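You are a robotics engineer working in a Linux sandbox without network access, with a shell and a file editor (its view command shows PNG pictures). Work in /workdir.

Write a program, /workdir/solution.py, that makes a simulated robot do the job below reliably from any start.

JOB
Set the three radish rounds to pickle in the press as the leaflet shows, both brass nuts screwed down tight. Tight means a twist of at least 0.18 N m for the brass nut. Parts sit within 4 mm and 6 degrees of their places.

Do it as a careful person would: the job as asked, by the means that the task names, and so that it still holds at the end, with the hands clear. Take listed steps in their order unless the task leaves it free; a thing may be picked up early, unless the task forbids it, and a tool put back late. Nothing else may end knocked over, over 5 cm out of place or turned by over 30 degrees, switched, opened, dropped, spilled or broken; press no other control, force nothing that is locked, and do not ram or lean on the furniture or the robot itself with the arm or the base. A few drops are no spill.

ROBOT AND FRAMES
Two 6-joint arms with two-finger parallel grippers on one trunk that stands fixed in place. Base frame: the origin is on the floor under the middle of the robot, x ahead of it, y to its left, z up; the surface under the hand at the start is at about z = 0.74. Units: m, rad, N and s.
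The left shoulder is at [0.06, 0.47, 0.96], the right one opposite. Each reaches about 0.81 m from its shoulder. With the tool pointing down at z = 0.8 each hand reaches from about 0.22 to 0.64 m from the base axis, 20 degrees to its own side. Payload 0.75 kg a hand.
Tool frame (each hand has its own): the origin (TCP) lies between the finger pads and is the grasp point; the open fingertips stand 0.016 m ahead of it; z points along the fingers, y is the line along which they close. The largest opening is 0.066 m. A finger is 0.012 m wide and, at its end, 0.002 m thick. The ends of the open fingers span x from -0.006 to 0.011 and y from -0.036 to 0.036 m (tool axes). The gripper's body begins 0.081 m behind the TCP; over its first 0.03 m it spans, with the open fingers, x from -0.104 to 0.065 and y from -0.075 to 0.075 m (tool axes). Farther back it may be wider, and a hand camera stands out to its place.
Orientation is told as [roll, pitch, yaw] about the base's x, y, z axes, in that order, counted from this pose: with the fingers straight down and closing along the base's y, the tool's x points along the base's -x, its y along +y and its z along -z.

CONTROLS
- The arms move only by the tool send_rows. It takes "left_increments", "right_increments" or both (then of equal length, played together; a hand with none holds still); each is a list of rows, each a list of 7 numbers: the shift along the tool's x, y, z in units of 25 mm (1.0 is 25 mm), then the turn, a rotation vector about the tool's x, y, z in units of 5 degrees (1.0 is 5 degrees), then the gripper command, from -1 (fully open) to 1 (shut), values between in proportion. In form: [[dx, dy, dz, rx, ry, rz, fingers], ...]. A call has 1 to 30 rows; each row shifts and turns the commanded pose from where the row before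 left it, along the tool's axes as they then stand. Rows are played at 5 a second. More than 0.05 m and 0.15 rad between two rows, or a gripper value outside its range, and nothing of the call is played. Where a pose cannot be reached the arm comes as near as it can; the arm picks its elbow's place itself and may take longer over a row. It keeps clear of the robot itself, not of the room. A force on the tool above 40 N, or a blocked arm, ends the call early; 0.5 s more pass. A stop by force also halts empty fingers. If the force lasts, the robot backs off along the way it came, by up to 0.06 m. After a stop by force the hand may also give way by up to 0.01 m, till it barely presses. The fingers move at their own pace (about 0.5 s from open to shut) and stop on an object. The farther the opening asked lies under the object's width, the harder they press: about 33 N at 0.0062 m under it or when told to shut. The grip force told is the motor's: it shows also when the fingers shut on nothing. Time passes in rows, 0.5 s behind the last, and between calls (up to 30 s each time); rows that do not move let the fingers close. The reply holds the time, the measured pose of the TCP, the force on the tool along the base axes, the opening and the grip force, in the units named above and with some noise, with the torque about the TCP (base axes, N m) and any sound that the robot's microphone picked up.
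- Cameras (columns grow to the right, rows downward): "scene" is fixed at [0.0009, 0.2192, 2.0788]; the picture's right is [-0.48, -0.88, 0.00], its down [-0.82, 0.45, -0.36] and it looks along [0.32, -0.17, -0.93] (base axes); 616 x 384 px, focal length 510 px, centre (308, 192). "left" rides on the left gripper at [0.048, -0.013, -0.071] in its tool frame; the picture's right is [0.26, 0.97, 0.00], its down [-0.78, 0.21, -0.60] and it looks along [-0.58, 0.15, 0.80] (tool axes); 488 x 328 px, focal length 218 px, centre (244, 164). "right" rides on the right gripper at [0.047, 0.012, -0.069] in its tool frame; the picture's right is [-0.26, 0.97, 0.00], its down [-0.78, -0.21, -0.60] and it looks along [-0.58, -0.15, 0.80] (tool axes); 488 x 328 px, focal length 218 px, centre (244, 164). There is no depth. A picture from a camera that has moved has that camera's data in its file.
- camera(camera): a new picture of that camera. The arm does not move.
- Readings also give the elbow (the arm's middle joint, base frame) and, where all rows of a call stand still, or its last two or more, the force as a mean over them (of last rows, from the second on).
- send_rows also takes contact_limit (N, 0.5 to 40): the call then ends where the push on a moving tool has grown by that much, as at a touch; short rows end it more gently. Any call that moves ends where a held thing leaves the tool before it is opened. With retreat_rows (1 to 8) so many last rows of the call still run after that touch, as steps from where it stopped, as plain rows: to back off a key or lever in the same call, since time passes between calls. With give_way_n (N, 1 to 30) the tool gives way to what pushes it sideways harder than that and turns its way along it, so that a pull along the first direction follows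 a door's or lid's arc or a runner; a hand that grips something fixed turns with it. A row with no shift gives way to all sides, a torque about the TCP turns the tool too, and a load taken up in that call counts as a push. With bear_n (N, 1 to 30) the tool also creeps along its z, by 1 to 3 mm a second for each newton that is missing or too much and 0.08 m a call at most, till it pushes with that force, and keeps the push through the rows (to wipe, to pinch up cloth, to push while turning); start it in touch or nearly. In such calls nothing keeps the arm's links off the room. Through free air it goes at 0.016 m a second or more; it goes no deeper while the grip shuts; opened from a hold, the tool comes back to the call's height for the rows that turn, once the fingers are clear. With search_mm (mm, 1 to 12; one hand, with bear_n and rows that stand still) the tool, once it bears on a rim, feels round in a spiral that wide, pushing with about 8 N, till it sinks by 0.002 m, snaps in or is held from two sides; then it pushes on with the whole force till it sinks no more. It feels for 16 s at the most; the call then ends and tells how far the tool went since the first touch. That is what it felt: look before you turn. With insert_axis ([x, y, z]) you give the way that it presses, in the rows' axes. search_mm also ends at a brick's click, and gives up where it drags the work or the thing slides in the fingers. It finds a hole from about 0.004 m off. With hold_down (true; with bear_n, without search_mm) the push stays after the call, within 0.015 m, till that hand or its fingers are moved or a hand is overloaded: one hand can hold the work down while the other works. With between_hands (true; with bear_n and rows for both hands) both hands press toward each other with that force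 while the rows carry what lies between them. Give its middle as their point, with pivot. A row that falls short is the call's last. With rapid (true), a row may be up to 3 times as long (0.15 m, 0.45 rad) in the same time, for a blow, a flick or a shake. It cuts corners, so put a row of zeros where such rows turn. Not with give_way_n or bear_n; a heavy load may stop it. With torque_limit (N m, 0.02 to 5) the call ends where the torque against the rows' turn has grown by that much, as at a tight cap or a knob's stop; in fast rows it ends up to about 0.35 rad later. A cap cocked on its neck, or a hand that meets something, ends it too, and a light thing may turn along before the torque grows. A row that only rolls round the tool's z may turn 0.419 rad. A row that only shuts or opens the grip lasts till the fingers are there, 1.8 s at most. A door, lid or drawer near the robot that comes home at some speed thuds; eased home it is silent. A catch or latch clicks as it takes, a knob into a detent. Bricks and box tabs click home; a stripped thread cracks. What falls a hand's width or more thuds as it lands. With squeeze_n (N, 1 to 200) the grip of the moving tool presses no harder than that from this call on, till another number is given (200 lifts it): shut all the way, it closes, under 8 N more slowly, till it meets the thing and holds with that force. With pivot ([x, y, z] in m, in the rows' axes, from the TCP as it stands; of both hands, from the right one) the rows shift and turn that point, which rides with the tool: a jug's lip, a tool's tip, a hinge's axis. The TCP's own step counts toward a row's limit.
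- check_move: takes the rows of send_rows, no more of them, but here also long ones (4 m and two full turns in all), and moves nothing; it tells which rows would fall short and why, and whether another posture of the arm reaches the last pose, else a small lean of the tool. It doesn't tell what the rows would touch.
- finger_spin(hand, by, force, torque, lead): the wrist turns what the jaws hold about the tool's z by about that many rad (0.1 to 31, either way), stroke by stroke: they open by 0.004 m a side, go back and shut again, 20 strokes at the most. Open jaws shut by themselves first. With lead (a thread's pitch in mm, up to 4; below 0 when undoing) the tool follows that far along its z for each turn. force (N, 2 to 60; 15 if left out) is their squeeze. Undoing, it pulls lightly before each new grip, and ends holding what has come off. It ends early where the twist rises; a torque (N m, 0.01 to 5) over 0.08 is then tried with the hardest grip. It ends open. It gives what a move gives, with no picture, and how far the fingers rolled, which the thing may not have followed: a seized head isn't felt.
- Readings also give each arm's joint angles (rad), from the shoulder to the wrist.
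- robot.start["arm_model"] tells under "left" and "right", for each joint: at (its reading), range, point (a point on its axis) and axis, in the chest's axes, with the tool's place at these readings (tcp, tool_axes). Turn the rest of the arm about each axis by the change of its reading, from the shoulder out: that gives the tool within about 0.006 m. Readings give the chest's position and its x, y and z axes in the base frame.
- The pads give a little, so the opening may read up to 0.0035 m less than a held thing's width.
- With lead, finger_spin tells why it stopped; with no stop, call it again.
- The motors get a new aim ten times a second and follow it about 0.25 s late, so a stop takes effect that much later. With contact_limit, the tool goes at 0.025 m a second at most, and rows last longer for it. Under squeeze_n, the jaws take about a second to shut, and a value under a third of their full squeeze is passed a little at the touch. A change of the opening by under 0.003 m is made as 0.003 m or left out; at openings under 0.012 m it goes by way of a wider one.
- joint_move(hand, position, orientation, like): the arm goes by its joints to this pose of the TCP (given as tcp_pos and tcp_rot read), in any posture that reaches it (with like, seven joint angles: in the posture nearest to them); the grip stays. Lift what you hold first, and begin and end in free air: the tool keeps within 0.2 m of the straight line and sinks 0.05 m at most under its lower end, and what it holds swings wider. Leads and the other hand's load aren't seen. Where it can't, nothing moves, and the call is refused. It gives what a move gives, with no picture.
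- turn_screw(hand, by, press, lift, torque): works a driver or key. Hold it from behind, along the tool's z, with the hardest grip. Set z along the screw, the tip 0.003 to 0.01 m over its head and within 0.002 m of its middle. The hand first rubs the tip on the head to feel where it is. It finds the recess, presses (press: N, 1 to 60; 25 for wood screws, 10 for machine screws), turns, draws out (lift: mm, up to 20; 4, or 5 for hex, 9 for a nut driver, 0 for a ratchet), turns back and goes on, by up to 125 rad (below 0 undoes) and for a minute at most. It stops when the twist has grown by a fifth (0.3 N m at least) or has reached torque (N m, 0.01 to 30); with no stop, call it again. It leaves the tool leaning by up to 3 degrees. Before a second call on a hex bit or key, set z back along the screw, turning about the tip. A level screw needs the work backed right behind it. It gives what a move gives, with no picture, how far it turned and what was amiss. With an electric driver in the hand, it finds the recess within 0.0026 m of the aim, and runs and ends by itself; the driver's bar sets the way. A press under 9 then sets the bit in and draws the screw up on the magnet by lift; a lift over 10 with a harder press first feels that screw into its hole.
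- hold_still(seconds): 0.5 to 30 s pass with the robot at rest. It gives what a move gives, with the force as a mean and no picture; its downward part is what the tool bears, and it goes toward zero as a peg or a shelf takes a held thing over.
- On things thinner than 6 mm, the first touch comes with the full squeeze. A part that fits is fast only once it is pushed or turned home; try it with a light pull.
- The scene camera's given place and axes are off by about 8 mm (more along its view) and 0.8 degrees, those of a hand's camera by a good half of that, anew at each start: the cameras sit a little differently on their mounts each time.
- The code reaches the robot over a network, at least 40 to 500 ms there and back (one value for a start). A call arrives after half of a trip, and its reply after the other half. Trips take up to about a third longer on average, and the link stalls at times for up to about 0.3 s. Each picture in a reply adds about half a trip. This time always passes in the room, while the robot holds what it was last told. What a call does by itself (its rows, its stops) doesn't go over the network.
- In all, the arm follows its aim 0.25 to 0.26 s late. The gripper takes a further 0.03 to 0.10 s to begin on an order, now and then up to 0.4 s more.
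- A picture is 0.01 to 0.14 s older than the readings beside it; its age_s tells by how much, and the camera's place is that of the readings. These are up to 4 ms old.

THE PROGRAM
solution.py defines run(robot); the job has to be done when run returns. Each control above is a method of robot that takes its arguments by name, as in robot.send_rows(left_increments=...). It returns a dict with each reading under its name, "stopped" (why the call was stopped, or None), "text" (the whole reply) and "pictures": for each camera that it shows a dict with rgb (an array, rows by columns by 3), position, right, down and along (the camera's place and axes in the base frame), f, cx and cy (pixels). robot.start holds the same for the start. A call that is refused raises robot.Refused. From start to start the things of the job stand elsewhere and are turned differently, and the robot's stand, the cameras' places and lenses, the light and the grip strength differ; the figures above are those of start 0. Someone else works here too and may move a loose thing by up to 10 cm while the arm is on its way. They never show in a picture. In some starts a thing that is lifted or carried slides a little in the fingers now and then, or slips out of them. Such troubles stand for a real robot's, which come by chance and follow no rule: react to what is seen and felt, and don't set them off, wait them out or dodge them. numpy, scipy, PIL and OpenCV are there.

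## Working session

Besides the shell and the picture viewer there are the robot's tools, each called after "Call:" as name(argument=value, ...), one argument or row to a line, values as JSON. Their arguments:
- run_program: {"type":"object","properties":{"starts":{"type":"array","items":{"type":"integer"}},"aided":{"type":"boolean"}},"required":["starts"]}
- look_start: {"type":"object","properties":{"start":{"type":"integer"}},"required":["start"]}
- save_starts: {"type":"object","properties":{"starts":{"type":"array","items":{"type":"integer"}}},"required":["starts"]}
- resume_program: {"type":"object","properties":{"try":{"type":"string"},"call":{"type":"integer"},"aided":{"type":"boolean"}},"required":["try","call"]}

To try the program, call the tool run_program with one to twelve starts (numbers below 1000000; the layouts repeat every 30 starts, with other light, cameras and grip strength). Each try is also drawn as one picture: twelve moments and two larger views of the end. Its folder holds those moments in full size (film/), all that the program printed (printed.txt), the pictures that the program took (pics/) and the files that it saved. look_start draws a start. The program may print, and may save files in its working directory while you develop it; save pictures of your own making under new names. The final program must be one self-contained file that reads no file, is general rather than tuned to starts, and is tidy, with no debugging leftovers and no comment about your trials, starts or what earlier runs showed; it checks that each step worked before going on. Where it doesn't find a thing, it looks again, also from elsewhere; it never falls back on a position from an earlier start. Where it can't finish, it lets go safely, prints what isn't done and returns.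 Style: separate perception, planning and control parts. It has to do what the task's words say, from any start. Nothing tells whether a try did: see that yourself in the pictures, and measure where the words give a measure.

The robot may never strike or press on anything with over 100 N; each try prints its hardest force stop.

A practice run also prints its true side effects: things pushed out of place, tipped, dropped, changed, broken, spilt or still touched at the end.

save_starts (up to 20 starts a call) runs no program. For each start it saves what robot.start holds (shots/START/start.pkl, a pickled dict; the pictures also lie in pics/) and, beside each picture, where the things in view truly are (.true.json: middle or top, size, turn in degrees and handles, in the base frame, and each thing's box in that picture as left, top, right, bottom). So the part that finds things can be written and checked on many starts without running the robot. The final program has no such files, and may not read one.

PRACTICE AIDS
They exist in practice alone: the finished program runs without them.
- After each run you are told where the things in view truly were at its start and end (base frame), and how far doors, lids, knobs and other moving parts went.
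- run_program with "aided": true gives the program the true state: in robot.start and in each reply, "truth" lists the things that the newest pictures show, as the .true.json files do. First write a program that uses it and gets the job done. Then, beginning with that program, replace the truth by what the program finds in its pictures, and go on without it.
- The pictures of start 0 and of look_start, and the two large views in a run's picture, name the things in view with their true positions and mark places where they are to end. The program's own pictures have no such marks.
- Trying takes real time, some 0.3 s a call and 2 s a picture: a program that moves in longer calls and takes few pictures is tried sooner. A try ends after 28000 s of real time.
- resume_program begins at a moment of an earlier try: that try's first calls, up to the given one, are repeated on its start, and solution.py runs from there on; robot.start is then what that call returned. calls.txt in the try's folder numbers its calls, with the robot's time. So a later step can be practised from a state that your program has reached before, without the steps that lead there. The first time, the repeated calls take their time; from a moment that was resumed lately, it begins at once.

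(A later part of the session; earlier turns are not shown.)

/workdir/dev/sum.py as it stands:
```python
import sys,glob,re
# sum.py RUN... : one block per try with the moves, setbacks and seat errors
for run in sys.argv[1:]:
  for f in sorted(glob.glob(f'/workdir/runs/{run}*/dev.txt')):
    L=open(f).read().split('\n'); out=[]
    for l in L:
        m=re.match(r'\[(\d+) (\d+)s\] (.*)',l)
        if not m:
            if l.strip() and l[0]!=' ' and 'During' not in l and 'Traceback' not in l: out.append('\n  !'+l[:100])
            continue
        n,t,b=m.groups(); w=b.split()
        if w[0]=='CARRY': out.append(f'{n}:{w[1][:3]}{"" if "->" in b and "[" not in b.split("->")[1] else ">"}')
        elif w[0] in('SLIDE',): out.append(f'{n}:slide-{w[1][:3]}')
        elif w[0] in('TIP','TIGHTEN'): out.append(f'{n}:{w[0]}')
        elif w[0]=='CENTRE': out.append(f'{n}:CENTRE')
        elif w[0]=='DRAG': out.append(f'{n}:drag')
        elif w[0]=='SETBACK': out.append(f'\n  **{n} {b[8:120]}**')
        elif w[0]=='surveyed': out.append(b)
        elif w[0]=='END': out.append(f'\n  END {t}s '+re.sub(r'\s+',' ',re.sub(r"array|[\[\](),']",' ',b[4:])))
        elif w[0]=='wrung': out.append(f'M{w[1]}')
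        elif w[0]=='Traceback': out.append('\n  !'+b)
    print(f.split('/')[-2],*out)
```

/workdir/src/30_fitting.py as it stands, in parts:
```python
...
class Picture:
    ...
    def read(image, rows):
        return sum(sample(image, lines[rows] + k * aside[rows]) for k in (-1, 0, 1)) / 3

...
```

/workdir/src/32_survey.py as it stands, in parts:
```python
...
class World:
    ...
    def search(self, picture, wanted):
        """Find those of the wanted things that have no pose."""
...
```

```bash
cd /workdir && python dev/sum.py 039 && cat src/62_fitting_in.py
```

```text
039_start10 surveyed [] [7, -1, 6, 10, 7, 7, 5, 5, 10, 11] 24:slide-cut 43:gri> 67:drag 89:drag 116:gri 157:rad 198:rad> 221:rad> 
  **232 the right arm stopped short (stopped in row 4 (right hand): the held thing left the tool; the commanded pose is ** 241:rad> 265:rad> 287:rad> 311:rad 348:rad> 374:rad> 399:rad> 424:rad> 447:rad> 471:rad> 494:rad> 518:rad> 541:rad> 564:rad> 587:rad> 610:rad 648:nut> 676:slide-pla 695:pla 731:bar 768:nut M0.08 M0.34 873:nut M0.35 
  END 1461s  gri -2.1 -1.9 22.5 0 rad pla -0. -1. 49. 0 bar 1. -1. 90. 0 nut -108. 0.8 107.2 0 108. -0.8 107.2 0 
039_start11 surveyed [] [5, -1, 3, 6, 5, 4, 3, 3, 7, 3] 24:slide-cut 42:drag 63:drag 86:gri 126:rad 171:rad 207:rad> 233:rad 271:nut> 299:slide-pla 317:pla 353:bar 390:nut M0.34 480:nut 
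  **533 the nut is not between the fingers** 540:TIGHTEN 
  **549 the fingers did not close on the part** 556:nut 
  **558 the nut is not where it was** 
  **563 no way is seen to get nut 2 screwed tight** 
  **564 no way is seen to get nut 2 screwed tight** 
  **565 no way is seen to get nut 2 screwed tight** 
  !Traceback (most recent call last): 
  !<run_path>.Setback: no way is seen to get nut 2 screwed tight 
  !AssertionError
039_start7 surveyed [] [5, -1, 6, 8, 6, 2, 4, 5, 9, 7] 25:bar> 52:drag 74:drag 97:gri 138:rad 179:rad 222:rad 260:nut> 287:slide-pla 307:pla 343:bar 378:nut M0.37 464:nut M0.33 
  END 1034s  gri 0. -2. 22.5 0 rad pla -1. -2. 49. 0 bar 1. 0. 90. 0 nut 108. 0. 107.2 0 -108. -1. 107.2 0 
039_start9 surveyed [] [2, -1, 2, 3, 1, 1, 2, 1, 2, 2] 24:bar> 51:drag 71:drag 94:gri 129:rad 170:rad 213:rad 257:nut> 282:nut> 309:slide-pla 330:pla 366:bar 401:nut 
  **444 the nut is not between the fingers** 451:TIGHTEN 
  **460 the fingers did not close on the part** 487:nut> 
  **490 the nut does not lie as was thought** 499:fal> 525:nut> 
  **527 the nut is not where it was** 536:nut> 
  **538 the nut is not where it was** 563:nut> 
  **565 the nut is not where it was** 
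  !<run_path>.Setback: the nut is not where it was 
  !AssertionError


# ======================================================================================
# Control: putting parts in their seats
# ======================================================================================

STUD_TIP, THREAD_LENGTH = 0.012, 0.008  # above a seated nut: the stud's tip, and its first thread
TIP_GAP = 0.004  # the hand turns so much higher than it would hold a seated nut, to clear the bar
STROKE = 1.5 * math.pi
TIGHT = 0.18
TIPPING = 0.18  # a moment about a level axis beyond this is not the joints' friction


def seated(bench, arm, local):
    """The pose of the tool at which its load has this pose along the tub's axes."""
    return bench.world.tub.pose @ local @ inverse(arm.hold)


def line_up(bench, arm, local, height, focus):
    """Hold the load so high over its pose along the tub's axes, by sight."""
    bench.look(arm, bench.world.tub, raised(seated(bench, arm, local), height), focus)
    bench.travel(arm, raised(seated(bench, arm, local), height + 0.004))
    for _ in range(2):
        bench.look_again(arm, bench.world.tub, 0.5)
        arm.settle(raised(seated(bench, arm, local), height), 0.001, turn=0.007)


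def lower_in(bench, arm, seat, local):
    """Down to just over the seat. A part that catches is lifted, and shifted away from that side."""
    tub, offset = bench.world.tub, np.zeros(3)
    for corner in itertools.islice(itertools.cycle(circle(2, 4)[0] @ rot_z(math.pi / 4)), 7):
        goal = seated(bench, arm, shifted(local, offset))
        contact = (arm.descend(raised(goal, seat.entry - 0.004), 0.004, TIPPING)
                   or arm.descend(raised(goal, 0.008), tipping=TIPPING))
        if not contact or contact.tool[2, 3] < goal[2, 3] + 0.006:
            return
        away = np.cross(contact.moment, UP) @ tub.pose[:3, :3]
        away = np.sign(away) * (np.abs(away) > 0.09)
        offset = np.clip(0.6 * offset + 0.0011 * (away if away.any() else corner), -0.002, 0.002)
        rise(arm, 0.007)
        bench.look_again(arm, tub, 0.5)
        goal = seated(bench, arm, shifted(local, offset))
        arm.settle(raised(goal, min(arm.miss(goal)[1], seat.entry + 0.007)), 0.001, turn=0.007)
    raise Setback(f"the {arm.load.shape.name} does not go in")


def touch_down(arm, goal):
    """The last millimetres; the touch pushes the tool aside, which is made good before letting go."""
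    arm.settle(raised(goal, arm.miss(goal)[1]), 0.001, 0.01, rounds=3)
    height = arm.land(goal, 0.004)
    if not -0.011 < height < 0.006:
        raise Setback(f"the {arm.load.shape.name} does not come to rest at the right height")
    arm.settle(raised(goal, height + 0.001), 0.0012, 0.003, rounds=4)


def leave(bench, arm, seat, gap):
    """Let go of the load in its seat."""
    thing = arm.load
    depth = release(arm, gap)
    bench.world.put(thing, seat.pose)
    rise(arm, depth + seat.entry + 0.01)


def centre(bench, plan):
    """Slide a round that lies in the tub, but off its seat, to the middle of the bay."""
    thing, arm, tub = plan.thing, bench.use(plan.hand), bench.world.tub
    offset = plan.press[:3, 3] - thing.position
    bench.inspect(arm, thing, raised(plan.press, 0.045), spread(5, 0.2))
    if not fills(thing, plan.seat):
        thing.attempts += 1
        press = pose(thing.position + offset, plan.press[:3, :3])
        bench.travel(arm, raised(press, 0.03))
        rub(arm, thing, press, (tub.pose @ plan.seat.pose - thing.pose)[:3, 3] * [1, 1, 0])
        bench.world.lay_flat(thing)
        bench.world.put(thing, inverse(tub.pose) @ thing.pose)
        bench.inspect(arm, thing, arm.tool, spread(np.array([4, 4, 0.2]), 0.05))


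def put_in_tub(bench, arm, seat, local):
    """The walls guide a broad part, but a round lies free in its bay and is measured there."""
    thing = arm.load
    line_up(bench, arm, local, seat.entry + 0.007, local)
    lower_in(bench, arm, seat, local)
    if thing.shape is RADISH:
        bench.picture(arm)
    touch_down(arm, seated(bench, arm, local))
    leave(bench, arm, seat, 0.005)
    if thing.shape is RADISH:
        thing.attempts += 1
        bench.inspect(arm, thing, arm.tool, spread(np.array([2, 2, 0.2]), 0.05))


def probes(step, rings):
    """Offsets to try in turn: none at first, then round ever wider rings."""
    yield from (np.zeros(3), np.zeros(3))
    for ring in range(1, rings + 1):
        yield from circle(2 * ring * step, 6 * ring)[0]


def hole_heights(bench, arm):
    """How far the two holes of the held bar stand above the tops of the studs, by sight."""
    bench.picture(arm, widths=(1.0, 2.5))
    bar = inverse(bench.world.tub.pose) @ arm.load.pose
    return [(bar @ post)[2, 3] - TUB.size[2] for post in POST_PLACES]


def put_on_posts(bench, arm, seat, local):
    """The bar is tipped a little, so that the hole between the fingers takes its stud first."""
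    tub, hole = bench.world.tub, POST_PLACES[0]

    def goal(tip=0.0, swing=0.0):
        turn = pose(rotation=rot_z(swing) @ rot_y(-tip))
        return tub.pose @ local @ hole @ turn @ inverse(hole) @ inverse(arm.hold)

    line_up(bench, arm, inverse(tub.pose) @ goal(0.025) @ arm.hold, seat.entry + 0.005,
            raised(local @ hole, seat.entry))
    for offset in probes(0.002, 2):
        arm.settle(raised(shifted(goal(0.025), offset), seat.entry + 0.005), 0.001, turn=0.005)
        arm.descend(raised(shifted(goal(0.025), offset), seat.entry - 0.013), stride=0.006)
        if hole_heights(bench, arm)[0] < -0.005:
            break
        rise(arm, 0.008)
    else:
        raise Setback("the bar does not go on the first post")
    bench.world.place(tub, shifted(tub.pose, (arm.load.pose @ hole - tub.pose @ local @ hole)[:3, 3] * [1, 1, 0]))
    for swing in (0, 0, 1, -1, 2, -2, 3, -3):
        arm.descend(raised(goal(0.0, 0.009 * swing), seat.entry - 0.013), stride=0.004)
        arm.push(raised(goal(0.0, 0.009 * swing), seat.entry - 0.013), 0.003)
        if hole_heights(bench, arm)[1] < -0.005:
            break
        arm.settle(raised(goal(0.05, 0.009 * swing), seat.entry - 0.008), 0.002, turn=0.005)
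    else:
        raise Setback("the bar does not go on the second post")
    arm.land(goal(), 0.006)
    leave(bench, arm, seat, 0.014)


def find_stud(arm, goal):
    """Tap round the goal till the nut sinks onto the tip of its stud."""
    heights = []
    for offset in [*probes(0.003, 2), np.zeros(3)]:
        arm.settle(raised(shifted(goal, offset), STUD_TIP + 0.004), 0.001, 0.002)
        heights.append(arm.land(shifted(goal, offset), 0.005, beyond=0))
        if 0.003 < heights[-1] < max(max(heights) - 0.003, THREAD_LENGTH + 0.001):
            return
        rise(arm, 0.008)
    raise Setback("the nut does not go on its stud")


def regrip(arm, axis, squeeze, on_pad=0.0):
    """Let go of the nut, turn the hand back and take hold again, so far along the pads."""
    arm.set_fingers(GRIPS[NUT].width + 0.012)
    arm.roll(-STROKE / 2 - arm.rolled)
    goal = pose(axis, tool_turn(yaw_of(arm.tool) + math.pi)) @ pose((-on_pad, 0, 0))
    arm.settle(goal, 0.0015, 0.0015, rounds=4)
    arm.set_fingers(0.0, squeeze_n=squeeze)
    if abs(arm.opening - GRIPS[NUT].width) > 0.004:
        raise Setback("the nut is not between the fingers")


def wring(arm):
    """Turn in small steps till the pads slip; tells the twist that the nut has held against."""
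    start, twists, held = arm.tool, [], 0.0
    while len(twists) < 14 and held < 1.8 * TIGHT and arm.miss(start)[0] < 0.003:
        arm.roll(0.025)
        twists.append(arm.moment[2])
        held = max(held, sum(twists[-3:]) / 3)
    return held


def run_down(arm, level):
    """Spin the nut with a grip that slips before the tub would turn, then tighten it.

    The twist that is read includes friction, so a narrow pass has to be repeated.
    """
    axis, twists = np.r_[arm.tool[:2, 3], level], []
    for _ in range(18):
        if twists or arm.roll(STROKE / 2 - arm.rolled, pace=0.17, torque_limit=0.1):
            regrip(arm, axis, 200, PINCH[0])
            twists = [twist for twist in (*twists, wring(arm)) if twist > TIGHT]
            if max(twists, default=0) > (1.8 - 0.2 * len(twists)) * TIGHT:
                return
        else:
            axis[:2] = (axis[:2] + arm.tool[:2, 3]) / 2
        if not twists:
            regrip(arm, axis, 19)
    raise Setback("the nut does not get tight")


def tighten(bench, arm, seat, level):
    """A nut that may have taken the thread is never pulled up, whatever goes wrong."""
    nut = arm.load
    try:
        run_down(arm, level)
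    except Setback:
        release(arm, 0.012)
        bench.world.put(nut, raised(seat.pose, THREAD_LENGTH))
        raise
    leave(bench, arm, seat, 0.012)


def screw_on(bench, arm, seat, local):
    line_up(bench, arm, local, STUD_TIP + 0.005, raised(local, seat.entry))
    find_stud(arm, seated(bench, arm, local))
    tighten(bench, arm, seat, arm.tool[2, 3] - THREAD_LENGTH + TIP_GAP)


def screw_further(bench, plan):
    """Go on with a nut that was left on its stud."""
    arm, tub = bench.use(plan.hand), bench.world.tub
    local = raised(inverse(tub.pose) @ plan.target @ plan.grip, TIP_GAP)
    goal = approach(bench, arm, tub, local, depth_of(NUT, plan.grip) + STUD_TIP + 0.008)
    plan.thing.seat = None
    grasp(arm, goal, GRIPS[NUT], plan.opening)
    arm.load, arm.hold = plan.thing, inverse(plan.grip)
    tighten(bench, arm, plan.seat, goal[2, 3])


def install(bench, carry):
    """Pick a part up and put it in its seat."""
    tub, seat = bench.world.tub, carry.seat
    local = inverse(tub.pose) @ carry.target
    if seat.shape in BROAD:
        arm = bench.use(carry.hand)
        arm.set_fingers(FULL_OPENING)
        bench.look(arm, tub, raised(carry.target @ carry.grip, seat.entry), local)
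    fitting = {BAR: put_on_posts, NUT: screw_on}.get(seat.shape, put_in_tub)
    fitting(bench, pick(bench, carry), seat, local)
```

```bash
cd /workdir && awk -F'[][ ]' '$2>=480' runs/039_start11/dev.txt | cut -c1-330 | head -50; echo; awk -F'[][ ]' '$2>=401 && $2<=460' runs/039_start9/dev.txt | cut -c1-330 | head -50
```

```text
[480 900s]   SEAT est [0. 0. 0.] true [(array([-108. ,    0. ,  107.2]), 0)]
[480 900s] CARRY nut left lean 0 merit 4.6 [361.2  -5.5] -> nut 2 screwed tight
[484 914s]    fit nut 0.70/44 [-1.6  4.4  2.9] [-0.  -0.   3.2] err [ 3.4  0.8 -1.2] yaw 0.0 tilt 0.0/0
[484 914s]    fit uptur 0.52/50 [-1.5  5.   1.5] [-0.  -0.   1.8] err [ 3.   0.4 -1.5] yaw 0.0 tilt 0.0/0
[484 914s]    fit nut 0.71/44 [-1.7  4.4  3.6] [-0.   0.  -0.8] err [ 3.5  0.8 -0.6] yaw 0.0 tilt 0.0/0
[485 918s]    settle l 0 [ 1.4  0.7 -2.2]  
[486 918s]    fit nut 0.84/52 [ 0.7 -0.1 -2. ] [-0. -0.  0.] err [ 3.   1.2 -2.6] yaw 0.0 tilt 0.0/0
[487 920s]    fingers 44 -> 43.7 0.3
[489 922s]    settle l 2 [ 1.4 -0.5 -0.4]  
[492 927s]    descend l 3 [ 0.8  0.3 -1.2]   1.0/1 1.4/1 0.8/1
[493 928s]    fingers 0 -> 27.5 24.1
[496 931s]    fit nut 0.83/39 [0.2 0.1 0.2] [ 0. -0. -0.] err [ 3.   1.  -2.8] yaw 0.0 tilt 0.2/1
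[496 931s]    fit nut 0.60/33 [  8.9   2.3 -10. ] [ 0.  0. -0.] err [ -5.6   3.6 -13.1] yaw 0.0 tilt 0.3/1
[498 935s]    fit nut 0.91/43 [ 0.1 -0.2 -0.1] [-0. -0. -0.] err [ 2.4  3.2 -3. ] yaw 0.0 tilt 0.1/1
[498 935s]    fit nut 0.89/42 [ 0.2 -0.2 -0.2] [-0. -0. -0.] err [ 2.3  3.3 -3.1] yaw 0.0 tilt 0.1/1
[498 935s]    fit nut 0.90/41 [ 0.3 -0.2 -0.3] [-0. -0. -0.] err [ 2.3  3.3 -3.2] yaw 0.0 tilt 0.1/1
[498 935s]    fit tub 0.93/97 [ 0.5 -0.5  1.2] [ 0.5 -0.5 -0.3] err [3.8 2.7 0.9] yaw 0.3 tilt 0.7/0
[500 938s]    fit nut 0.88/41 [-0.1 -0.   0.1] [-0. -0. -0.] err [ 2.6  3.2 -3.2] yaw 0.0 tilt 0.5/0
[500 938s]    fit nut 0.88/41 [-0.1  0.   0.1] [ 0. -0.  0.] err [ 2.6  3.1 -3.2] yaw 0.0 tilt 0.5/0
[500 938s]    fit nut 0.89/42 [-0.2 -0.   0.3] [-0. -0. -0.] err [ 2.7  3.1 -3. ] yaw 0.0 tilt 0.6/0
[500 938s]    fit tub 0.79/63 [0.2 0.3 0.9] [ 0.1  0.  -0.2] err [3.7 2.9 1.8] yaw 0.2 tilt 0.8/0
[501 940s]    settle l 1 [ 0.5  1.8 -0.4]  
[502 940s]    fit nut 0.84/39 [-0.1  0.  -0. ] [ 0. -0.  0.] err [ 2.3  3.8 -3.6] yaw 0.0 tilt 0.6/0
[502 940s]    fit nut 0.88/41 [-0.2 -0.   0.3] [-0. -0. -0.] err [ 2.5  3.8 -3.4] yaw 0.0 tilt 0.6/0
[502 940s]    fit nut 0.89/42 [-0.3 -0.   0.4] [-0. -0. -0.] err [ 2.6  3.8 -3.3] yaw 0.0 tilt 0.6/0
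[502 940s]    fit tub 0.86/68 [0.2 0.1 0.5] [0.1 0.1 0.1] err [3.7 3.2 2.3] yaw 0.3 tilt 0.8/0
[502 940s]    settle l 0 [ 0.8  1.5 -1.8]  
[504 943s]    settle l 2 [ 0.5  0.2 -3.6]  
[508 949s]    descend l 4 [1.5 2.9 2. ] [ 0.   0.1 -0. ]  0.6/0 0.6/3 1.3/8
[512 954s]    settle l 2 [ 0.8 -0.3  3.3]  
[516 959s]    descend l 4 [1.4 3.1 3.9] [0.1 0.  0. ]  1.0/0 0.4/3 1.2/7
[521 966s]    settle l 3 [ 0.3  1.4 -2. ]  
[525 971s]    descend l 4 [ 0.1 10.2  0.4] [0.1 0.2 0. ]  1.0/1 0.1/2 0.5/8
[527 974s]    fingers 40 -> 40.5 0.1
[531 981s]    settle l 3 [ 1.  -0.6  1.4]  
[532 983s]    fingers 0 -> 0.0 4.4
[533 984s]    fingers 40 -> 40.0 0.1
[533 984s] SETBACK the nut is not between the fingers
[534 985s]    fingers 46 -> 46.0 0.1
[540 998s] TIGHTEN left
[542 1005s]    fit tub 0.90/139 [ 0.1 -0.5  2.2] [ 0.8 -0.4  0.1] err [3.3 3.3 1.8] yaw 0.3 tilt 0.9/0
[543 1008s]    settle l 0 [ 1.6 -1.6  1.9]  
[544 1008s]    fit tub 0.90/81 [-0.2  0.3 -0.5] [-0.1 -0.1  0.1] err [2.9 2.9 1.3] yaw 0.4 tilt 0.9/0
[545 1010s]    fingers 44 -> 44.0 0.0
[545 1010s]    settle l 0 [1.  0.  1.1]  
[548 1015s]    descend l 3 [0.3 1.6 1.1]   0.2/1 0.6/0 0.3/1
[549 1016s]    fingers 0 -> 7.2 24.0
[549 1016s] SETBACK the fingers did not close on the part
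[550 1018s]    fingers 13 -> 13.2 0.1
[556 1030s] CARRY nut left lean 0 merit 4.6 [464.2 120.6] -> nut 2 screwed tight

[401 698s]   SEAT est [0. 0. 0.] true [(array([-1., -0., 90.]), 0)]
[401 698s] CARRY nut right lean 0 merit 4.6 [ 527.7 -217.4] -> nut 1 screwed tight
[405 712s]    fit nut 0.77/48 [-1.1  0.1  1.4] [ 0.  -0.  -0.2] err [ 1.8 -0.3  0.2] yaw 0.0 tilt 0.0/0
[405 712s]    fit uptur 0.58/55 [-0.8  0.5  1.6] [0.  0.  2.4] err [ 2.2 -0.7  1.6] yaw 0.0 tilt 0.0/0
[405 712s]    fit falle 0.77/41 [ 1.2  0.9 -2.6] [-0.  -0.4 31.5] err [ 1.1 -2.7  2.1] yaw -17.2 tilt 0.4/0
[405 712s]    fit nut 0.78/49 [-1.1  0.1  1.7] [-0.  -0.  -0.8] err [ 1.8 -0.3  0.5] yaw 0.0 tilt 0.0/0
[406 715s]    settle r 0 [ 0.3 -0.2  0.5]  
[407 715s]    fit nut 0.82/51 [ 0.7 -0.  -1.9] [-0. -0.  0.] err [ 1.7 -1.  -1.5] yaw 0.0 tilt 0.1/0
[408 717s]    fingers 44 -> 44.0 0.0
[408 717s]    settle r 0 [1.1 0.  0.3]  
[411 720s]    descend r 3 [ 0.7 -0.1  3.6]   0.3/1 2.2/2 0.7/1
[412 722s]    fingers 0 -> 27.6 32.9
[415 724s]    fit nut 0.89/41 [ 0.2  0.3 -0.8] [-0. -0.  0.] err [ 1.3 -1.8 -2.7] yaw 0.0 tilt 1.3/2
[415 724s]    fit nut 0.89/41 [ 0.3  0.2 -0.9] [-0.  -0.1 -0. ] err [ 1.3 -1.9 -2.8] yaw 0.0 tilt 1.4/2
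[419 739s]    fit nut 0.88/40 [ 0.2 -0.  -0.3] [-0. -0. -0.] err [ 0.7 -0.3 -2.3] yaw 0.0 tilt 0.2/1
[419 739s]    fit nut 0.88/40 [ 0.2 -0.  -0.4] [-0. -0. -0.] err [ 0.6 -0.3 -2.4] yaw 0.0 tilt 0.2/1
[419 739s]    fit nut 0.92/42 [ 0.2 -0.  -0.3] [-0. -0.  0.] err [ 0.7 -0.3 -2.2] yaw 0.0 tilt 0.2/1
[419 739s]    fit tub 0.98/96 [ 0.1 -0.9  3. ] [0.7 0.3 0.6] err [ 2.2 -0.6  2.6] yaw 0.3 tilt 0.8/0
[421 742s]    fit nut 0.90/42 [-0.  -0.  -0.2] [-0. -0. -0.] err [ 0.8 -0.8 -2.7] yaw 0.0 tilt 1.0/1
[421 742s]    fit nut 0.88/41 [ 0.1 -0.  -0.3] [-0. -0. -0.] err [ 0.7 -0.8 -2.8] yaw 0.0 tilt 1.0/1
[421 742s]    fit nut 0.89/42 [ 0.1 -0.  -0.3] [-0. -0. -0.] err [ 0.8 -0.8 -2.8] yaw 0.0 tilt 1.0/1
[421 742s]    fit tub 0.97/76 [-0.4 -0.1  0.1] [0.1 0.  0. ] err [ 2.3 -0.9  2.8] yaw 0.3 tilt 0.8/0
[424 746s]    settle r 3 [ 1.  -0.9  2. ]  
[425 746s]    fit nut 0.86/39 [ 0.   0.  -0.1] [-0.  0. -0.] err [ 1.1 -1.1 -3.2] yaw 0.0 tilt 0.6/1
[425 746s]    fit nut 0.87/40 [-0.   0.1 -0.1] [-0.  0. -0.] err [ 1.1 -1.1 -3.1] yaw 0.0 tilt 0.6/1
[425 746s]    fit nut 0.86/39 [-0.   0.1 -0. ] [-0. -0. -0.] err [ 1.1 -1.1 -3.1] yaw 0.0 tilt 0.6/1
[425 746s]    fit tub 0.95/73 [ 0.2 -0.   0. ] [ 0.  -0.1  0. ] err [ 2.4 -0.8  2.8] yaw 0.3 tilt 0.9/0
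[426 747s]    settle r 1 [ 0.9 -0.8 -3.2]  
[426 747s]    settle r 0 [ 0.9  0.2 -3.2]  
[430 752s]    descend r 4 [ 1.6  2.8 -0.1] [ 0.   0.1 -0.1]  0.9/-1 1.2/0 1.5/5
[433 756s]    settle r 1 [ 0.4 -1.   1.9]  
[436 759s]    descend r 3 [0.2 8.4 1.8] [-0.1  0.1 -0. ]  0.4/-1 0.3/6
[438 767s]    fingers 40 -> 40.4 0.1
[442 773s]    settle r 3 [ 1.5  0.8 -6.9]  
[443 776s]    fingers 0 -> 0.0 10.9
[444 777s]    fingers 40 -> 40.0 0.1
[444 777s] SETBACK the nut is not between the fingers
[445 778s]    fingers 46 -> 46.0 0.1
[451 790s] TIGHTEN right
[453 797s]    fit tub 0.90/102 [-0.5  1.   1.8] [ 1.1  0.6 -0.1] err [ 1.7 -0.9  1.5] yaw 0.3 tilt 1.3/0
[454 799s]    settle r 0 [ 0.4  0.4 -0. ]  
[455 799s]    fit tub 0.96/86 [0.4 0.2 0.9] [ 0.3 -0.1 -0.1] err [ 1.9 -0.7  2.3] yaw 0.2 tilt 1.5/0
[456 801s]    fingers 44 -> 44.4 0.1
[456 801s]    settle r 0 [1.3 0.  5.3]  
[459 805s]    descend r 3 [ 1.2 -0.1  5.7]   0.9/1 0.8/1 1.2/1
[460 806s]    fingers 0 -> 7.0 33.2
[460 806s] SETBACK the fingers did not close on the part
```

```bash
cd /workdir && cat src/50_arm.py && cat dev/trace.py && python dev/trace.py 039_start9 424 445
```

```text
# ======================================================================================
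# Control: a soft arm with friction in its joints
# ======================================================================================

class Setback(Exception):
    """A step did not go as planned; it can be tried afresh."""


Contact = namedtuple("Contact", "tool moment")


class Arm:
    """Moves one tool to true poses, making up for joint offsets, sag and friction."""

    FRICTION = 2.6  # the upward force that the joints' friction feigns on the way down, at the most

    def __init__(self, robot, hand):
        self.robot, self.hand, self.model = robot, hand, ArmModel(hand)
        self.trim = np.zeros(6)  # what the joints have lately lacked in free air
        self.fingers, self.shot = -1.0, None
        self.load = self.hold = None  # the thing in the fingers, and its pose along the tool's axes
        self._read(robot.start)
        self.command = read_pose(robot.start, hand)

    def _call(self, control, **arguments):
        try:
            self._read(control(**arguments))
        except self.robot.Refused as refusal:
            self._anchor()
            raise Setback(f"the {self.hand} arm refused a move ({refusal})") from None

    def _read(self, reply):
        self.reply = reply
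        self.joints = joints_for(self.hand, read_pose(reply, self.hand))
        self.opening = reply[self.hand + "_opening"]
        self.borne, self.moment = reply[self.hand + "_ft_force"][2], np.array(reply[self.hand + "_moment"])

    @property
    def true_joints(self):
        return self.joints + self.model.offsets

    @property
    def tool(self):
        return self.model.tool(self.joints)

    def _anchor(self):
        """After a stop the robot holds the arm where it stands, and goes on from there."""
        self.command = self._aim(self.true_joints, 0)

    def _aim(self, wanted, way):
        """The command that brings the joints to these true angles, as they move this way."""
        reach = np.linalg.norm((wrist_of(forward(self.hand, wanted)) - SHOULDER[self.hand])[:2])
        sag = np.array([0, 42 * reach, 8, 0, 0, 0]) * 1e-3
        friction = np.array([4, 23 * reach, 5.5, 1, 1, 3.5]) * 1e-3
        aim = wanted - self.model.offsets - sag + way * friction + self.trim
        aim[2] = max(aim[2], 0.3)
        return forward(self.hand, aim)

    def _play(self, commands, **options):
        rows = []
        for target in commands:
            step = difference(self.command, target)
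            count = max(1, math.ceil(np.linalg.norm(step[:3]) / 0.048),
                        math.ceil(np.linalg.norm(step[3:]) / 0.145))
            start = self.command
            for k in range(1, count + 1):
                waypoint = blend(start, target, k / count)
                step = difference(self.command, waypoint)
                rows.append([*map(float, step[:3] / 0.025), *map(float, np.degrees(step[3:]) / 5),
                             self.fingers])
                self.command = waypoint
        for first in range(0, len(rows), 30):
            self._call(self.robot.send_rows, **{self.hand + "_increments": rows[first:first + 30]}, **options)
            if self.reply["stopped"] or "out of reach" in self.reply["text"]:
                self._anchor()
                raise Setback(f"the {self.hand} arm stopped short ({self.reply['stopped']})")

    def press(self, path, start=None):
        """Aim through true joint angles, whatever holds the arm back; tells which way each went."""
        previous, way, commands = self.true_joints if start is None else start, np.zeros(6), []
        for wanted in path:
            change = np.where(np.abs(wanted - previous) > 1.5e-3, wanted - previous, 0.0)
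            way, previous = np.where(change != 0, np.sign(change), way), previous + change
            commands.append(self._aim(wanted, way))
        self._play(commands)
        return way

    def _learn(self, wanted, way):
        lack = np.clip(wanted - self.true_joints, -0.015, 0.015)
        self.trim = np.clip(self.trim + np.where(way == 0, 0.2, 0.35) * lack, -0.02, 0.02)

    def follow(self, path):
        """Go through true joint angles in free air, and learn from what the joints lack at the end."""
        self._learn(path[-1], self.press(path))

    def move(self, goal, pace=0.015):
        self.follow(straight_path(self.hand, self.tool, goal, pace))

    def push(self, goal, pace=0.015, start=None):
        self.press(straight_path(self.hand, self.tool if start is None else start, goal, pace))

    def _big_joints(self, goal):
        """Joint angles for a goal nearby; the shoulder is not turned by less than it sticks."""
        wanted = joints_for(self.hand, goal)
        if abs(wanted[0] - self.true_joints[0]) < 0.0035:
            wanted[0] = self.true_joints[0]
        return wanted

    def _pointing(self, joints, goal):
        """The same big joints, with the wrist bent so that the tool is plumb with the goal."""
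        wrist = wrist_of(forward(self.hand, joints))
        across = (goal[:2, 3] - wrist[:2]) / HAND_LENGTH
        axis = np.r_[across, -math.sqrt(1 - across @ across)]
        R = rot_exp(np.cross(goal[:3, 2], axis)) @ goal[:3, :3]
        return joints_for(self.hand, pose(wrist + HAND_LENGTH * axis, R))

    def nudge(self, goal):
        """A short step. The big joints stick, so the smaller ones do their last millimetres."""
        now, wanted = self.true_joints, self._big_joints(goal)
        kept = np.r_[wanted[0], now[1:]]
        lever = (wrist_of(forward(self.hand, kept + 1e-4 * np.eye(6)[2]))
                 - wrist_of(forward(self.hand, kept))) / 1e-4
        gap = wrist_of(goal) - wrist_of(forward(self.hand, kept))
        bend = gap[2] / lever[2] if abs(gap[2]) > 0.0015 else 0.0
        if np.linalg.norm(gap - bend * lever) < 0.0025 and abs(gap[2]) < 0.007:
            wanted[1:3] = now[1:3] + [0, bend]
        wanted = self._pointing(wanted, goal)
        self.follow([now + 0.7 * (wanted - now), wanted])

    def miss(self, goal):
        """How far the tool is off sideways, in height and in its turn about the vertical."""
        gap = self.tool[:3, 3] - goal[:3, 3]
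        return np.linalg.norm(gap[:2]), gap[2], rot_log(self.tool[:3, :3] @ goal[:3, :3].T)[2]

    def settle(self, goal, within, height=0.003, turn=0.012, rounds=6):
        for _ in range(rounds):
            aside, above, twist = self.miss(goal)
            if aside < within and abs(above) < height and abs(twist) < turn:
                break
            self.nudge(goal)

    def descend(self, goal, stride=0.008, tipping=np.inf):
        """Down till something bears or tips the tool, and no farther than goal; tells of a contact."""
        level, last = self.tool[2, 3], self.true_joints
        while level > goal[2, 3] + 0.001:
            step, before = min(stride, level - goal[2, 3]), self.tool[2, 3]
            level -= step
            wanted = self._pointing(self._big_joints(raised(goal, level - goal[2, 3])), goal)
            way = self.press([last + share * (wanted - last) for share in (0.45, 0.85, 1.0)], last)
            last, stalled = wanted, before - self.tool[2, 3] < 0.65 * step
            if (self.borne > self.FRICTION * (1.3 if stalled else 2.6) or self.tool[2, 3] - level > 0.012
                    or np.linalg.norm(self.moment[:2]) > tipping):
                contact = Contact(self.tool, self.moment)
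                self.relax()
                return contact
            if self.borne < self.FRICTION or not stalled:
                self._learn(wanted, way)
        return None

    def land(self, goal, stride, beyond=0.012):
        """Down onto whatever lies at about the goal; tells how high over the goal that is."""
        contact = self.descend(raised(goal, -beyond), stride)
        return (contact.tool if contact else self.tool)[2, 3] - goal[2, 3]

    def relax(self):
        """Take the command back to where the tool is, so that it no longer pushes."""
        rest = self._aim(self.true_joints, 0)
        self._play([blend(self.command, rest, share) for share in (0.5, 1.0)])

    def jump(self, goal):
        """Go by the robot's own joint move, which also sets the command anew."""
        aim = joints_for(self.hand, goal) - self.model.offsets
        command = forward(self.hand, aim)
        angles = Rotation.from_matrix(command[:3, :3] @ POINTING_DOWN).as_euler("xyz")
        self._call(self.robot.joint_move, hand=self.hand, position=command[:3, 3].tolist(),
                   orientation=angles.tolist(), like=np.insert(aim, 2, 0.0).tolist())
        self.command, self.trim = command, np.zeros(6)

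    def roll(self, angle, pace=0.4, **options):
        """Turn the hand clockwise about its own axis; tells whether it was stopped."""
        count, before = math.ceil(abs(angle) / pace), self.rolled
        rows = [[0.0] * 5 + [math.degrees(angle / count) / 5, self.fingers]] * count
        self._call(self.robot.send_rows, **{self.hand + "_increments": rows}, **options)
        stopped = bool(self.reply["stopped"])
        self.command = self.command @ turn_pose(self.rolled - before if stopped else angle)
        return stopped

    @property
    def rolled(self):
        """How far the hand stands clockwise of the middle of its range."""
        return SIDE[self.hand] * self.joints[5]

    def set_fingers(self, opening, **options):
        fingers = float(np.clip(1 - 2 * opening / FULL_OPENING, -1, 1))
        if fingers != self.fingers:
            self.fingers = fingers
            self._play([self.command], **options)

    def shoot(self):
        record = self.robot.camera(camera=self.hand)["pictures"][self.hand]
        joints = joints_for(self.hand, told_place(record) @ inverse(CAMERA_MOUNT[self.hand]))
        self.shot = Shot(self.hand, record["rgb"], told_lens(record), joints, self.opening)
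        return self.shot

    def blank_picture(self):
        """The camera's lens and what the fingers now cover, for planning a view."""
        return self.model.picture(self.shot._replace(opening=self.opening))
exec(open('/workdir/dev/lib.py').read())
def trace(run,a,b):
    d=pickle.load(open(glob.glob(f'/workdir/runs/{run}*/log.pkl')[0],'rb')); off=d.get('offset',0); cmd={h:read_pose(d['log'][0][2],h) for h in SIDE}; last={}
    for n,(name,kw,rep) in enumerate(d['log']):
        n+=off
        for h in SIDE:
            if name=='joint_move' and kw['hand']==h: cmd[h]=pose(kw['position'],Rotation.from_euler('xyz',kw['orientation']).as_matrix()@POINTING_DOWN)
            elif name=='send_rows' and h+'_increments' in kw:
                for r in kw[h+'_increments']: cmd[h]=nudged(cmd[h],np.r_[np.array(r[:3])*.025,np.radians(r[3:6])*5])
            elif not(name=='finger_spin' and kw['hand']==h): continue
            if rep.get('stopped'): cmd[h]=read_pose(rep,h)
            q=joints_for(h,read_pose(rep,h)); c=joints_for(h,cmd[h]); T=forward(h,q+d['errors'][h][:6])
            if a<=n<=b and h in last: print(n,h[0],len(kw.get(h+'_increments',[])),'daim',((c-last[h][0])*1e3).round().astype(int),'dq',((q-last[h][1])*1e3).round().astype(int),'lag',((c-q)*1e3).round().astype(int),(T[:3,3]*1e3).round(1),'F',np.round(rep[h+'_ft_force']).astype(int),rep['stopped'] or '')
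            last[h]=(c,q)
if __name__=='__main__': trace(sys.argv[1],int(sys.argv[2]),int(sys.argv[3]))
424 r 2 daim [ 5  1 -1 -7  2  6] dq [0 0 0 0 0 0] lag [ -2 -21 -18  -5   7   6] [473.6 -96.4 883.3] F [1 1 0] 
426 r 2 daim [ 0  0  0 -2 -1  0] dq [ 0 -2  3 -8 -1  6] lag [ -2 -19 -21   1   8   1] [474.6 -97.9 883.4] F [-1 -2 -1] 
427 r 3 daim [ 0 24 -9  4  0 -9] dq [  0  18 -10   0   5  -3] lag [ -2 -13 -20   5   2  -5] [474.7 -97.9 876.5] F [-6 -4 -1] 
428 r 3 daim [  0   1  23   1 -16   3] dq [  0   0  16   7 -16   1] lag [ -3 -11 -13  -1   2  -3] [473.3 -97.3 872. ] F [0 1 0] 
429 r 3 daim [  0   3   9  -1 -14   0] dq [ 0  3  2  1 -3 -2] lag [ -3 -11  -6  -2  -9  -1] [472.9 -97.1 869.9] F [-2 -1  5] 
430 r 2 daim [  0 -12 -12   4  14   0] dq [0 0 1 0 0 0] lag [ -3 -23 -19   1   5  -1] [472.8 -97.1 870. ] F [-2  0 -2] 
431 r 2 daim [0 0 1 0 0 0] dq [0 0 0 0 0 0] lag [ -3 -23 -18   1   5  -1] [472.8 -97.1 870. ] F [ 0  0 -2] 
432 r 3 daim [  0 -19 -22   0  23   0] dq [  0  -2 -13   1  20   1] lag [ -3 -40 -26   1   8  -2] [472.  -97.3 875. ] F [ 1  1 -2] 
433 r 2 daim [  0  -6 -10  -8   6   1] dq [  0  -3 -18 -10  14   0] lag [ -3 -43 -18   3   0   0] [474.4 -97.4 882.2] F [-1 -2 -4] 
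434 r 3 daim [ -7   2  26  12 -21  -7] dq [ -3   0  17  11 -23  -5] lag [ -7 -41  -8   3   1  -3] [474.6 -96.7 877.3] F [ 2  2 -1] 
435 r 3 daim [  4  29  11  -2 -14   4] dq [ -1  -3  12   1 -13  -1] lag [-2 -9 -9  0  0  2] [474.6 -96.8 875.5] F [0 1 6] 
436 r 2 daim [ -1 -18  -6   2   3  -3] dq [ 0  0 -1 -1  3  1] lag [ -3 -27 -15   3   0  -1] [474.2 -97.1 875.6] F [-1  0 -1] 
437 r 30 daim [   0    0    0    0    0 5007] dq [   0   -1    1    0   -5 4999] lag [ -3 -26 -16   3   5   7] [474.8 -96.4 876.1] F [1 1 0] 
438 r 1 daim [0 0 0 0 0 0] dq [ 0 -1  2  1 -1  5] lag [ -3 -25 -17   2   6   2] [474.8 -96.4 876.1] F [ 2  2 -1] 
439 r 12 daim [    0     0     0     0     0 -4709] dq [   -1     0     0     0    -1 -4698] lag [ -2 -25 -18   2   7  -9] [475.1 -96.7 876. ] F [ 0  0 -1] 
440 r 2 daim [  8  -2  22 -13 -20  18] dq [ 0  0  2 -8 -7 -4] lag [  6 -27   2  -3  -6  13] [476.8 -97.3 875.3] F [3 0 0] 
441 r 2 daim [ 2  0  4 -1 -3  4] dq [ 1  0 10 -1 -8 13] lag [  7 -27  -3  -3  -2   4] [475.8 -97.5 872.5] F [4 3 0] 
442 r 2 daim [ 1  0 -7 -1  5 -8] dq [ 0  1 -2  0  1  0] lag [  8 -28  -8  -4   2  -4] [475.9 -97.2 872.4] F [ 1  1 -1] 
443 r 1 daim [0 0 0 0 0 0] dq [ 2 -3  2 -6  3 -6] lag [  5 -25 -10   2  -1   2] [475.5 -97.7 873.8] F [0 1 0] 
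444 r 1 daim [0 0 0 0 0 0] dq [ 0  1 -2 -1 -1  1] lag [  5 -26  -8   3   1   1] [475.9 -97.2 873.8] F [1 0 0] 
445 r 1 daim [0 0 0 0 0 0] dq [ 0  0  2  1 -6  0] lag [  5 -26  -9   2   7   1] [476.4 -96.4 873.4] F [4 4 0] 
```

```bash
cd /workdir && cat > dev/n1.py <<'E'
import glob,re,sys
import numpy as np
for f in sorted(glob.glob('/workdir/runs/03[3-9]*/dev.txt')+glob.glob('/workdir/runs/0[4-9]*/dev.txt')):
    L=open(f).read().split('\n'); i=0
    for i,l in enumerate(L):
        if 'CARRY nut' in l and 'screwed' in l:
            nut=tub=None; lands=[]; seen_f=0; first=None
            for m in L[i+1:]:
                if 'SETBACK' in m or 'CARRY' in m or 'wrung' in m or (seen_f and 'fingers 40' in m): break
                if 'fingers 0' in m: seen_f=1
                e=re.search(r'fit (nut|tub) .*err \[(.*?)\].*tilt ([\d.]+)',m)
                if e and e[1]=='nut':
                    nut=np.array(e[2].split(),float)
                    if first is None: first=nut
                if e and e[1]=='tub': tub=np.array(e[2].split(),float); tilt=e[3]
                d=re.search(r'descend . \d+ \[(.*?)\]',m)
                if d and seen_f: lands.append(float(d[1].split()[1]))
            if lands: print(f.split('/')[-2],l.split()[4],'first',first,'nut',nut,'tub',tub,tilt,'bias',round(nut[2]-tub[2],1),lands)
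E
python dev/n1.py; grep -n "resting_doubt" -A8 src/30_fitting.py src/32_survey.py | head -40; sed -n 1,190p src/20_parts.py | grep -n -i "nut\|post\|stud"
```

```text
035_start3 right first [-0.4 -1.6  2.2] nut [ 3.1 -0.2 -1.9] tub [1.2 0.1 1.8] 1.0 bias -3.7 [5.3]
035_start3 left first [2.4 1.4 0.7] nut [ -2.3   8.9 -12.6] tub [ 2.6 -0.3 -0.4] 0.6 bias -12.2 [6.4]
035_start8 right first [2.7 3.9 0.5] nut [ 3.9  4.3 -2.2] tub [ 2.   4.9 -0.6] 0.2 bias -1.6 [8.0]
035_start8 left first [2.8 3.5 0.4] nut [ 1.2  5.  -2.4] tub [3.4 4.8 1.1] 0.7 bias -3.5 [5.1]
036_start0 right first [ 7.6  1.1 -1.3] nut [ 6.9  0.7 -3.3] tub [6.6 2.3 1. ] 0.4 bias -4.3 [6.6]
036_start0 left first [ 8.1  3.9 -3.8] nut [ 4.2  3.8 -5.6] tub [6.4 2.8 1. ] 0.8 bias -6.6 [9.5, 4.0]
036_start5 right first [-5.6  2.1 -1.5] nut [-10.5  -4.6 -13.3] tub [-6.8  2.7 -0.5] 0.4 bias -12.8 [6.9]
036_start5 left first [-8.2  1.8 -2.6] nut [-9.3  3.8 -5.8] tub [-7.2  1.3 -1.4] 0.6 bias -4.4 [4.6]
037_start1 right first [ 2.1 -1.1 -1.3] nut [ 2.6 -0.1 -3.3] tub [1.8 0.4 0.7] 0.2 bias -4.0 [4.7]
037_start1 left first [ 4.7 -0.  -1.1] nut [ -3.8   1.2 -11.1] tub [ 4.6 -0.5  2.6] 0.8 bias -13.7 [3.9]
037_start2 right first [-1.   2.2 -0.8] nut [-0.3  1.1 -3.5] tub [-0.9  2.1 -0.9] 0.2 bias -2.6 [9.5, 8.2, 13.3, 11.6, 11.0, 6.1]
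037_start2 left first [-0.2  3.1 -0.6] nut [-1.3  3.5 -2.2] tub [-0.2  1.7 -0.4] 0.5 bias -1.8 [6.6]
037_start4 right first [1.3 1.7 0. ] nut [ -5.6   4.  -12.3] tub [1.1 1.9 3. ] 1.2 bias -15.3 [4.3]
037_start4 left first [ 2.2  2.3 -1.6] nut [ -2.   11.1 -10.4] tub [ 1.   1.7 -0.3] 0.5 bias -10.1 [6.3]
037_start6 right first [-0.3  2.6 -6. ] nut [-2.7  0.9 -5.7] tub [-3.3  2.7  0.1] 0.4 bias -5.8 [6.2]
038_start6 right first [-1.5  1.3 -1. ] nut [-2.9  1.4 -3.4] tub [-2.9  2.8 -0.4] 0.4 bias -3.0 [6.2]
039_start10 right first [ 4.  -3.1 -0.3] nut [ 5.4 -1.6 -5. ] tub [ 6.2  0.7 -1.4] 0.2 bias -3.6 [6.6]
039_start10 left first [ 5.2 -0.   1.2] nut [ 5.9 -0.3 -1.8] tub [ 7.1 -0.8 -0.2] 0.6 bias -1.6 [6.5]
039_start11 right first [ 2.9  2.4 -0.8] nut [ 3.3  2.2 -4.3] tub [2.5 3.3 0.3] 0.8 bias -4.6 [8.0]
039_start11 left first [ 3.4  0.8 -1.2] nut [ 2.6  3.8 -3.3] tub [3.7 3.2 2.3] 0.8 bias -5.6 [2.9, 3.1, 10.2]
039_start7 right first [-2.7 -4.5 -0.6] nut [-1.5 -4.5 -2.6] tub [ 0.2 -4.2  1.8] 1.0 bias -4.4 [4.4]
039_start7 left first [ 2.6 -3.7 -1.5] nut [ 1.3 -4.3 -1.1] tub [-0.5 -5.2 -0.8] 0.7 bias -0.3 [7.0]
039_start9 right first [ 1.8 -0.3  0.2] nut [ 1.1 -1.1 -3.1] tub [ 2.4 -0.8  2.8] 0.9 bias -5.9 [2.8, 8.4]
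src/32_survey.py:136:def resting_doubt(shape, shift_mm, turn_deg):
src/32_survey.py-137-    """Covariance of a thing that lies flat. No picture tells the tilt of a round one."""
src/32_survey.py-138-    height, tilt = (1.5, 0.6) if shape.symmetry else (3.0, 0.2)
src/32_survey.py-139-    return spread(np.array([shift_mm, shift_mm, height]), np.array([tilt, tilt, turn_deg]))
src/32_survey.py-140-
src/32_survey.py-141-
src/32_survey.py-142-def fit_in_hand(picture, shape, tool, hold, widths):
src/32_survey.py-143-    """Fit a held thing; a wider search is believed only if it does clearly better."""
src/32_survey.py-144-    doubt = spread(np.array([2.5, 1.0, 3.0]), np.array([1.5, 3.0, 1.5]) if shape.symmetry else 0.1)
--
src/32_survey.py:158:    found = [(shape, fit(picture, shape, T @ turn_pose(yaw), resting_doubt(shape, 6, 12), others, tries=2))
src/32_survey.py-159-             for shape, yaw in guesses]
src/32_survey.py-160-    return max(found, key=lambda pair: pair[1].count * pair[1].support ** 3)
src/32_survey.py-161-
src/32_survey.py-162-
src/32_survey.py-163-class World:
src/32_survey.py-164-    """Where the parts are, where the table is bare, and where other things stand."""
src/32_survey.py-165-
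src/32_survey.py-166-    def __init__(self):
--
src/32_survey.py:230:        sighting = fit(view.picture, shape, T, resting_doubt(shape, 6, 4), self.others(thing), tries=2)
src/32_survey.py-231-        return sighting if sighting.support > 0.45 and sighting.count >= 12 else None
src/32_survey.py-232-
src/32_survey.py-233-    def search(self, picture, wanted):
src/32_survey.py-234-        """Find those of the wanted things that have no pose."""
src/32_survey.py-235-        view = TopView(picture)
src/32_survey.py-236-        for shape in dict.fromkeys(t.shape for t in wanted if t.pose is None):
src/32_survey.py-237-            kin = [t for t in self.things if t.kind is shape]
src/32_survey.py-238-            for point, yaw in view.candidates(shape, len(kin) + 2):
--
src/32_survey.py:249:                sighting = fit(picture, thing.shape, thing.pose, resting_doubt(thing.shape, 5, 3),
src/32_survey.py-250-                               self.others(thing), tries=1)
src/32_survey.py-251-                if sighting.support < 0.45 or sighting.count < 12:
src/32_survey.py-252-                    thing.lose()
src/32_survey.py-253-                elif np.abs(apply(sighting.pose - thing.pose, thing.shape.corners)).max() > 0.006:
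src/32_survey.py-254-                    self.place(thing, sighting.pose)
src/32_survey.py-255-        self.search(picture, self.things)
src/32_survey.py-256-
src/32_survey.py-257-    def chart(self, picture):
--
22:POST_X = 108.3
115:            shape.drum((side * POST_X, 0, bottom), diameter, top - bottom)
116:        shape.patch((side * POST_X, 0, 87), circle(18, 20), "mirror")
117:        shape.patch((side * POST_X, 0, 117.3), circle(6.1, 10), "mirror", FINE_MARK)
152:        shape.patch((side * POST_X, 0, 16), circle(9.5, 16), "mirror")
156:def nut_shape():
157:    shape = Shape("nut", 0)
163:def toppled_nut_shape(name, symmetry, T):
164:    """A nut whose foot, a narrow boss under a flange, points along the z axis of T."""
173:def post_shape():
174:    shape = Shape("post", 0)
186:BAR, NUT, POST, BOARD = bar_shape(), nut_shape(), post_shape(), board_shape()
187:UPTURNED_NUT = toppled_nut_shape("upturned nut", 0, np.eye(4))
188:FALLEN_NUT = toppled_nut_shape("fallen nut", 2 * math.pi, pose((-0.008, 0, 0.0138), rot_y(math.pi / 2)))
190:POST_PLACES = [pose((side * POST_X * MM, 0, 0)) for side in (-1, 1)]
```

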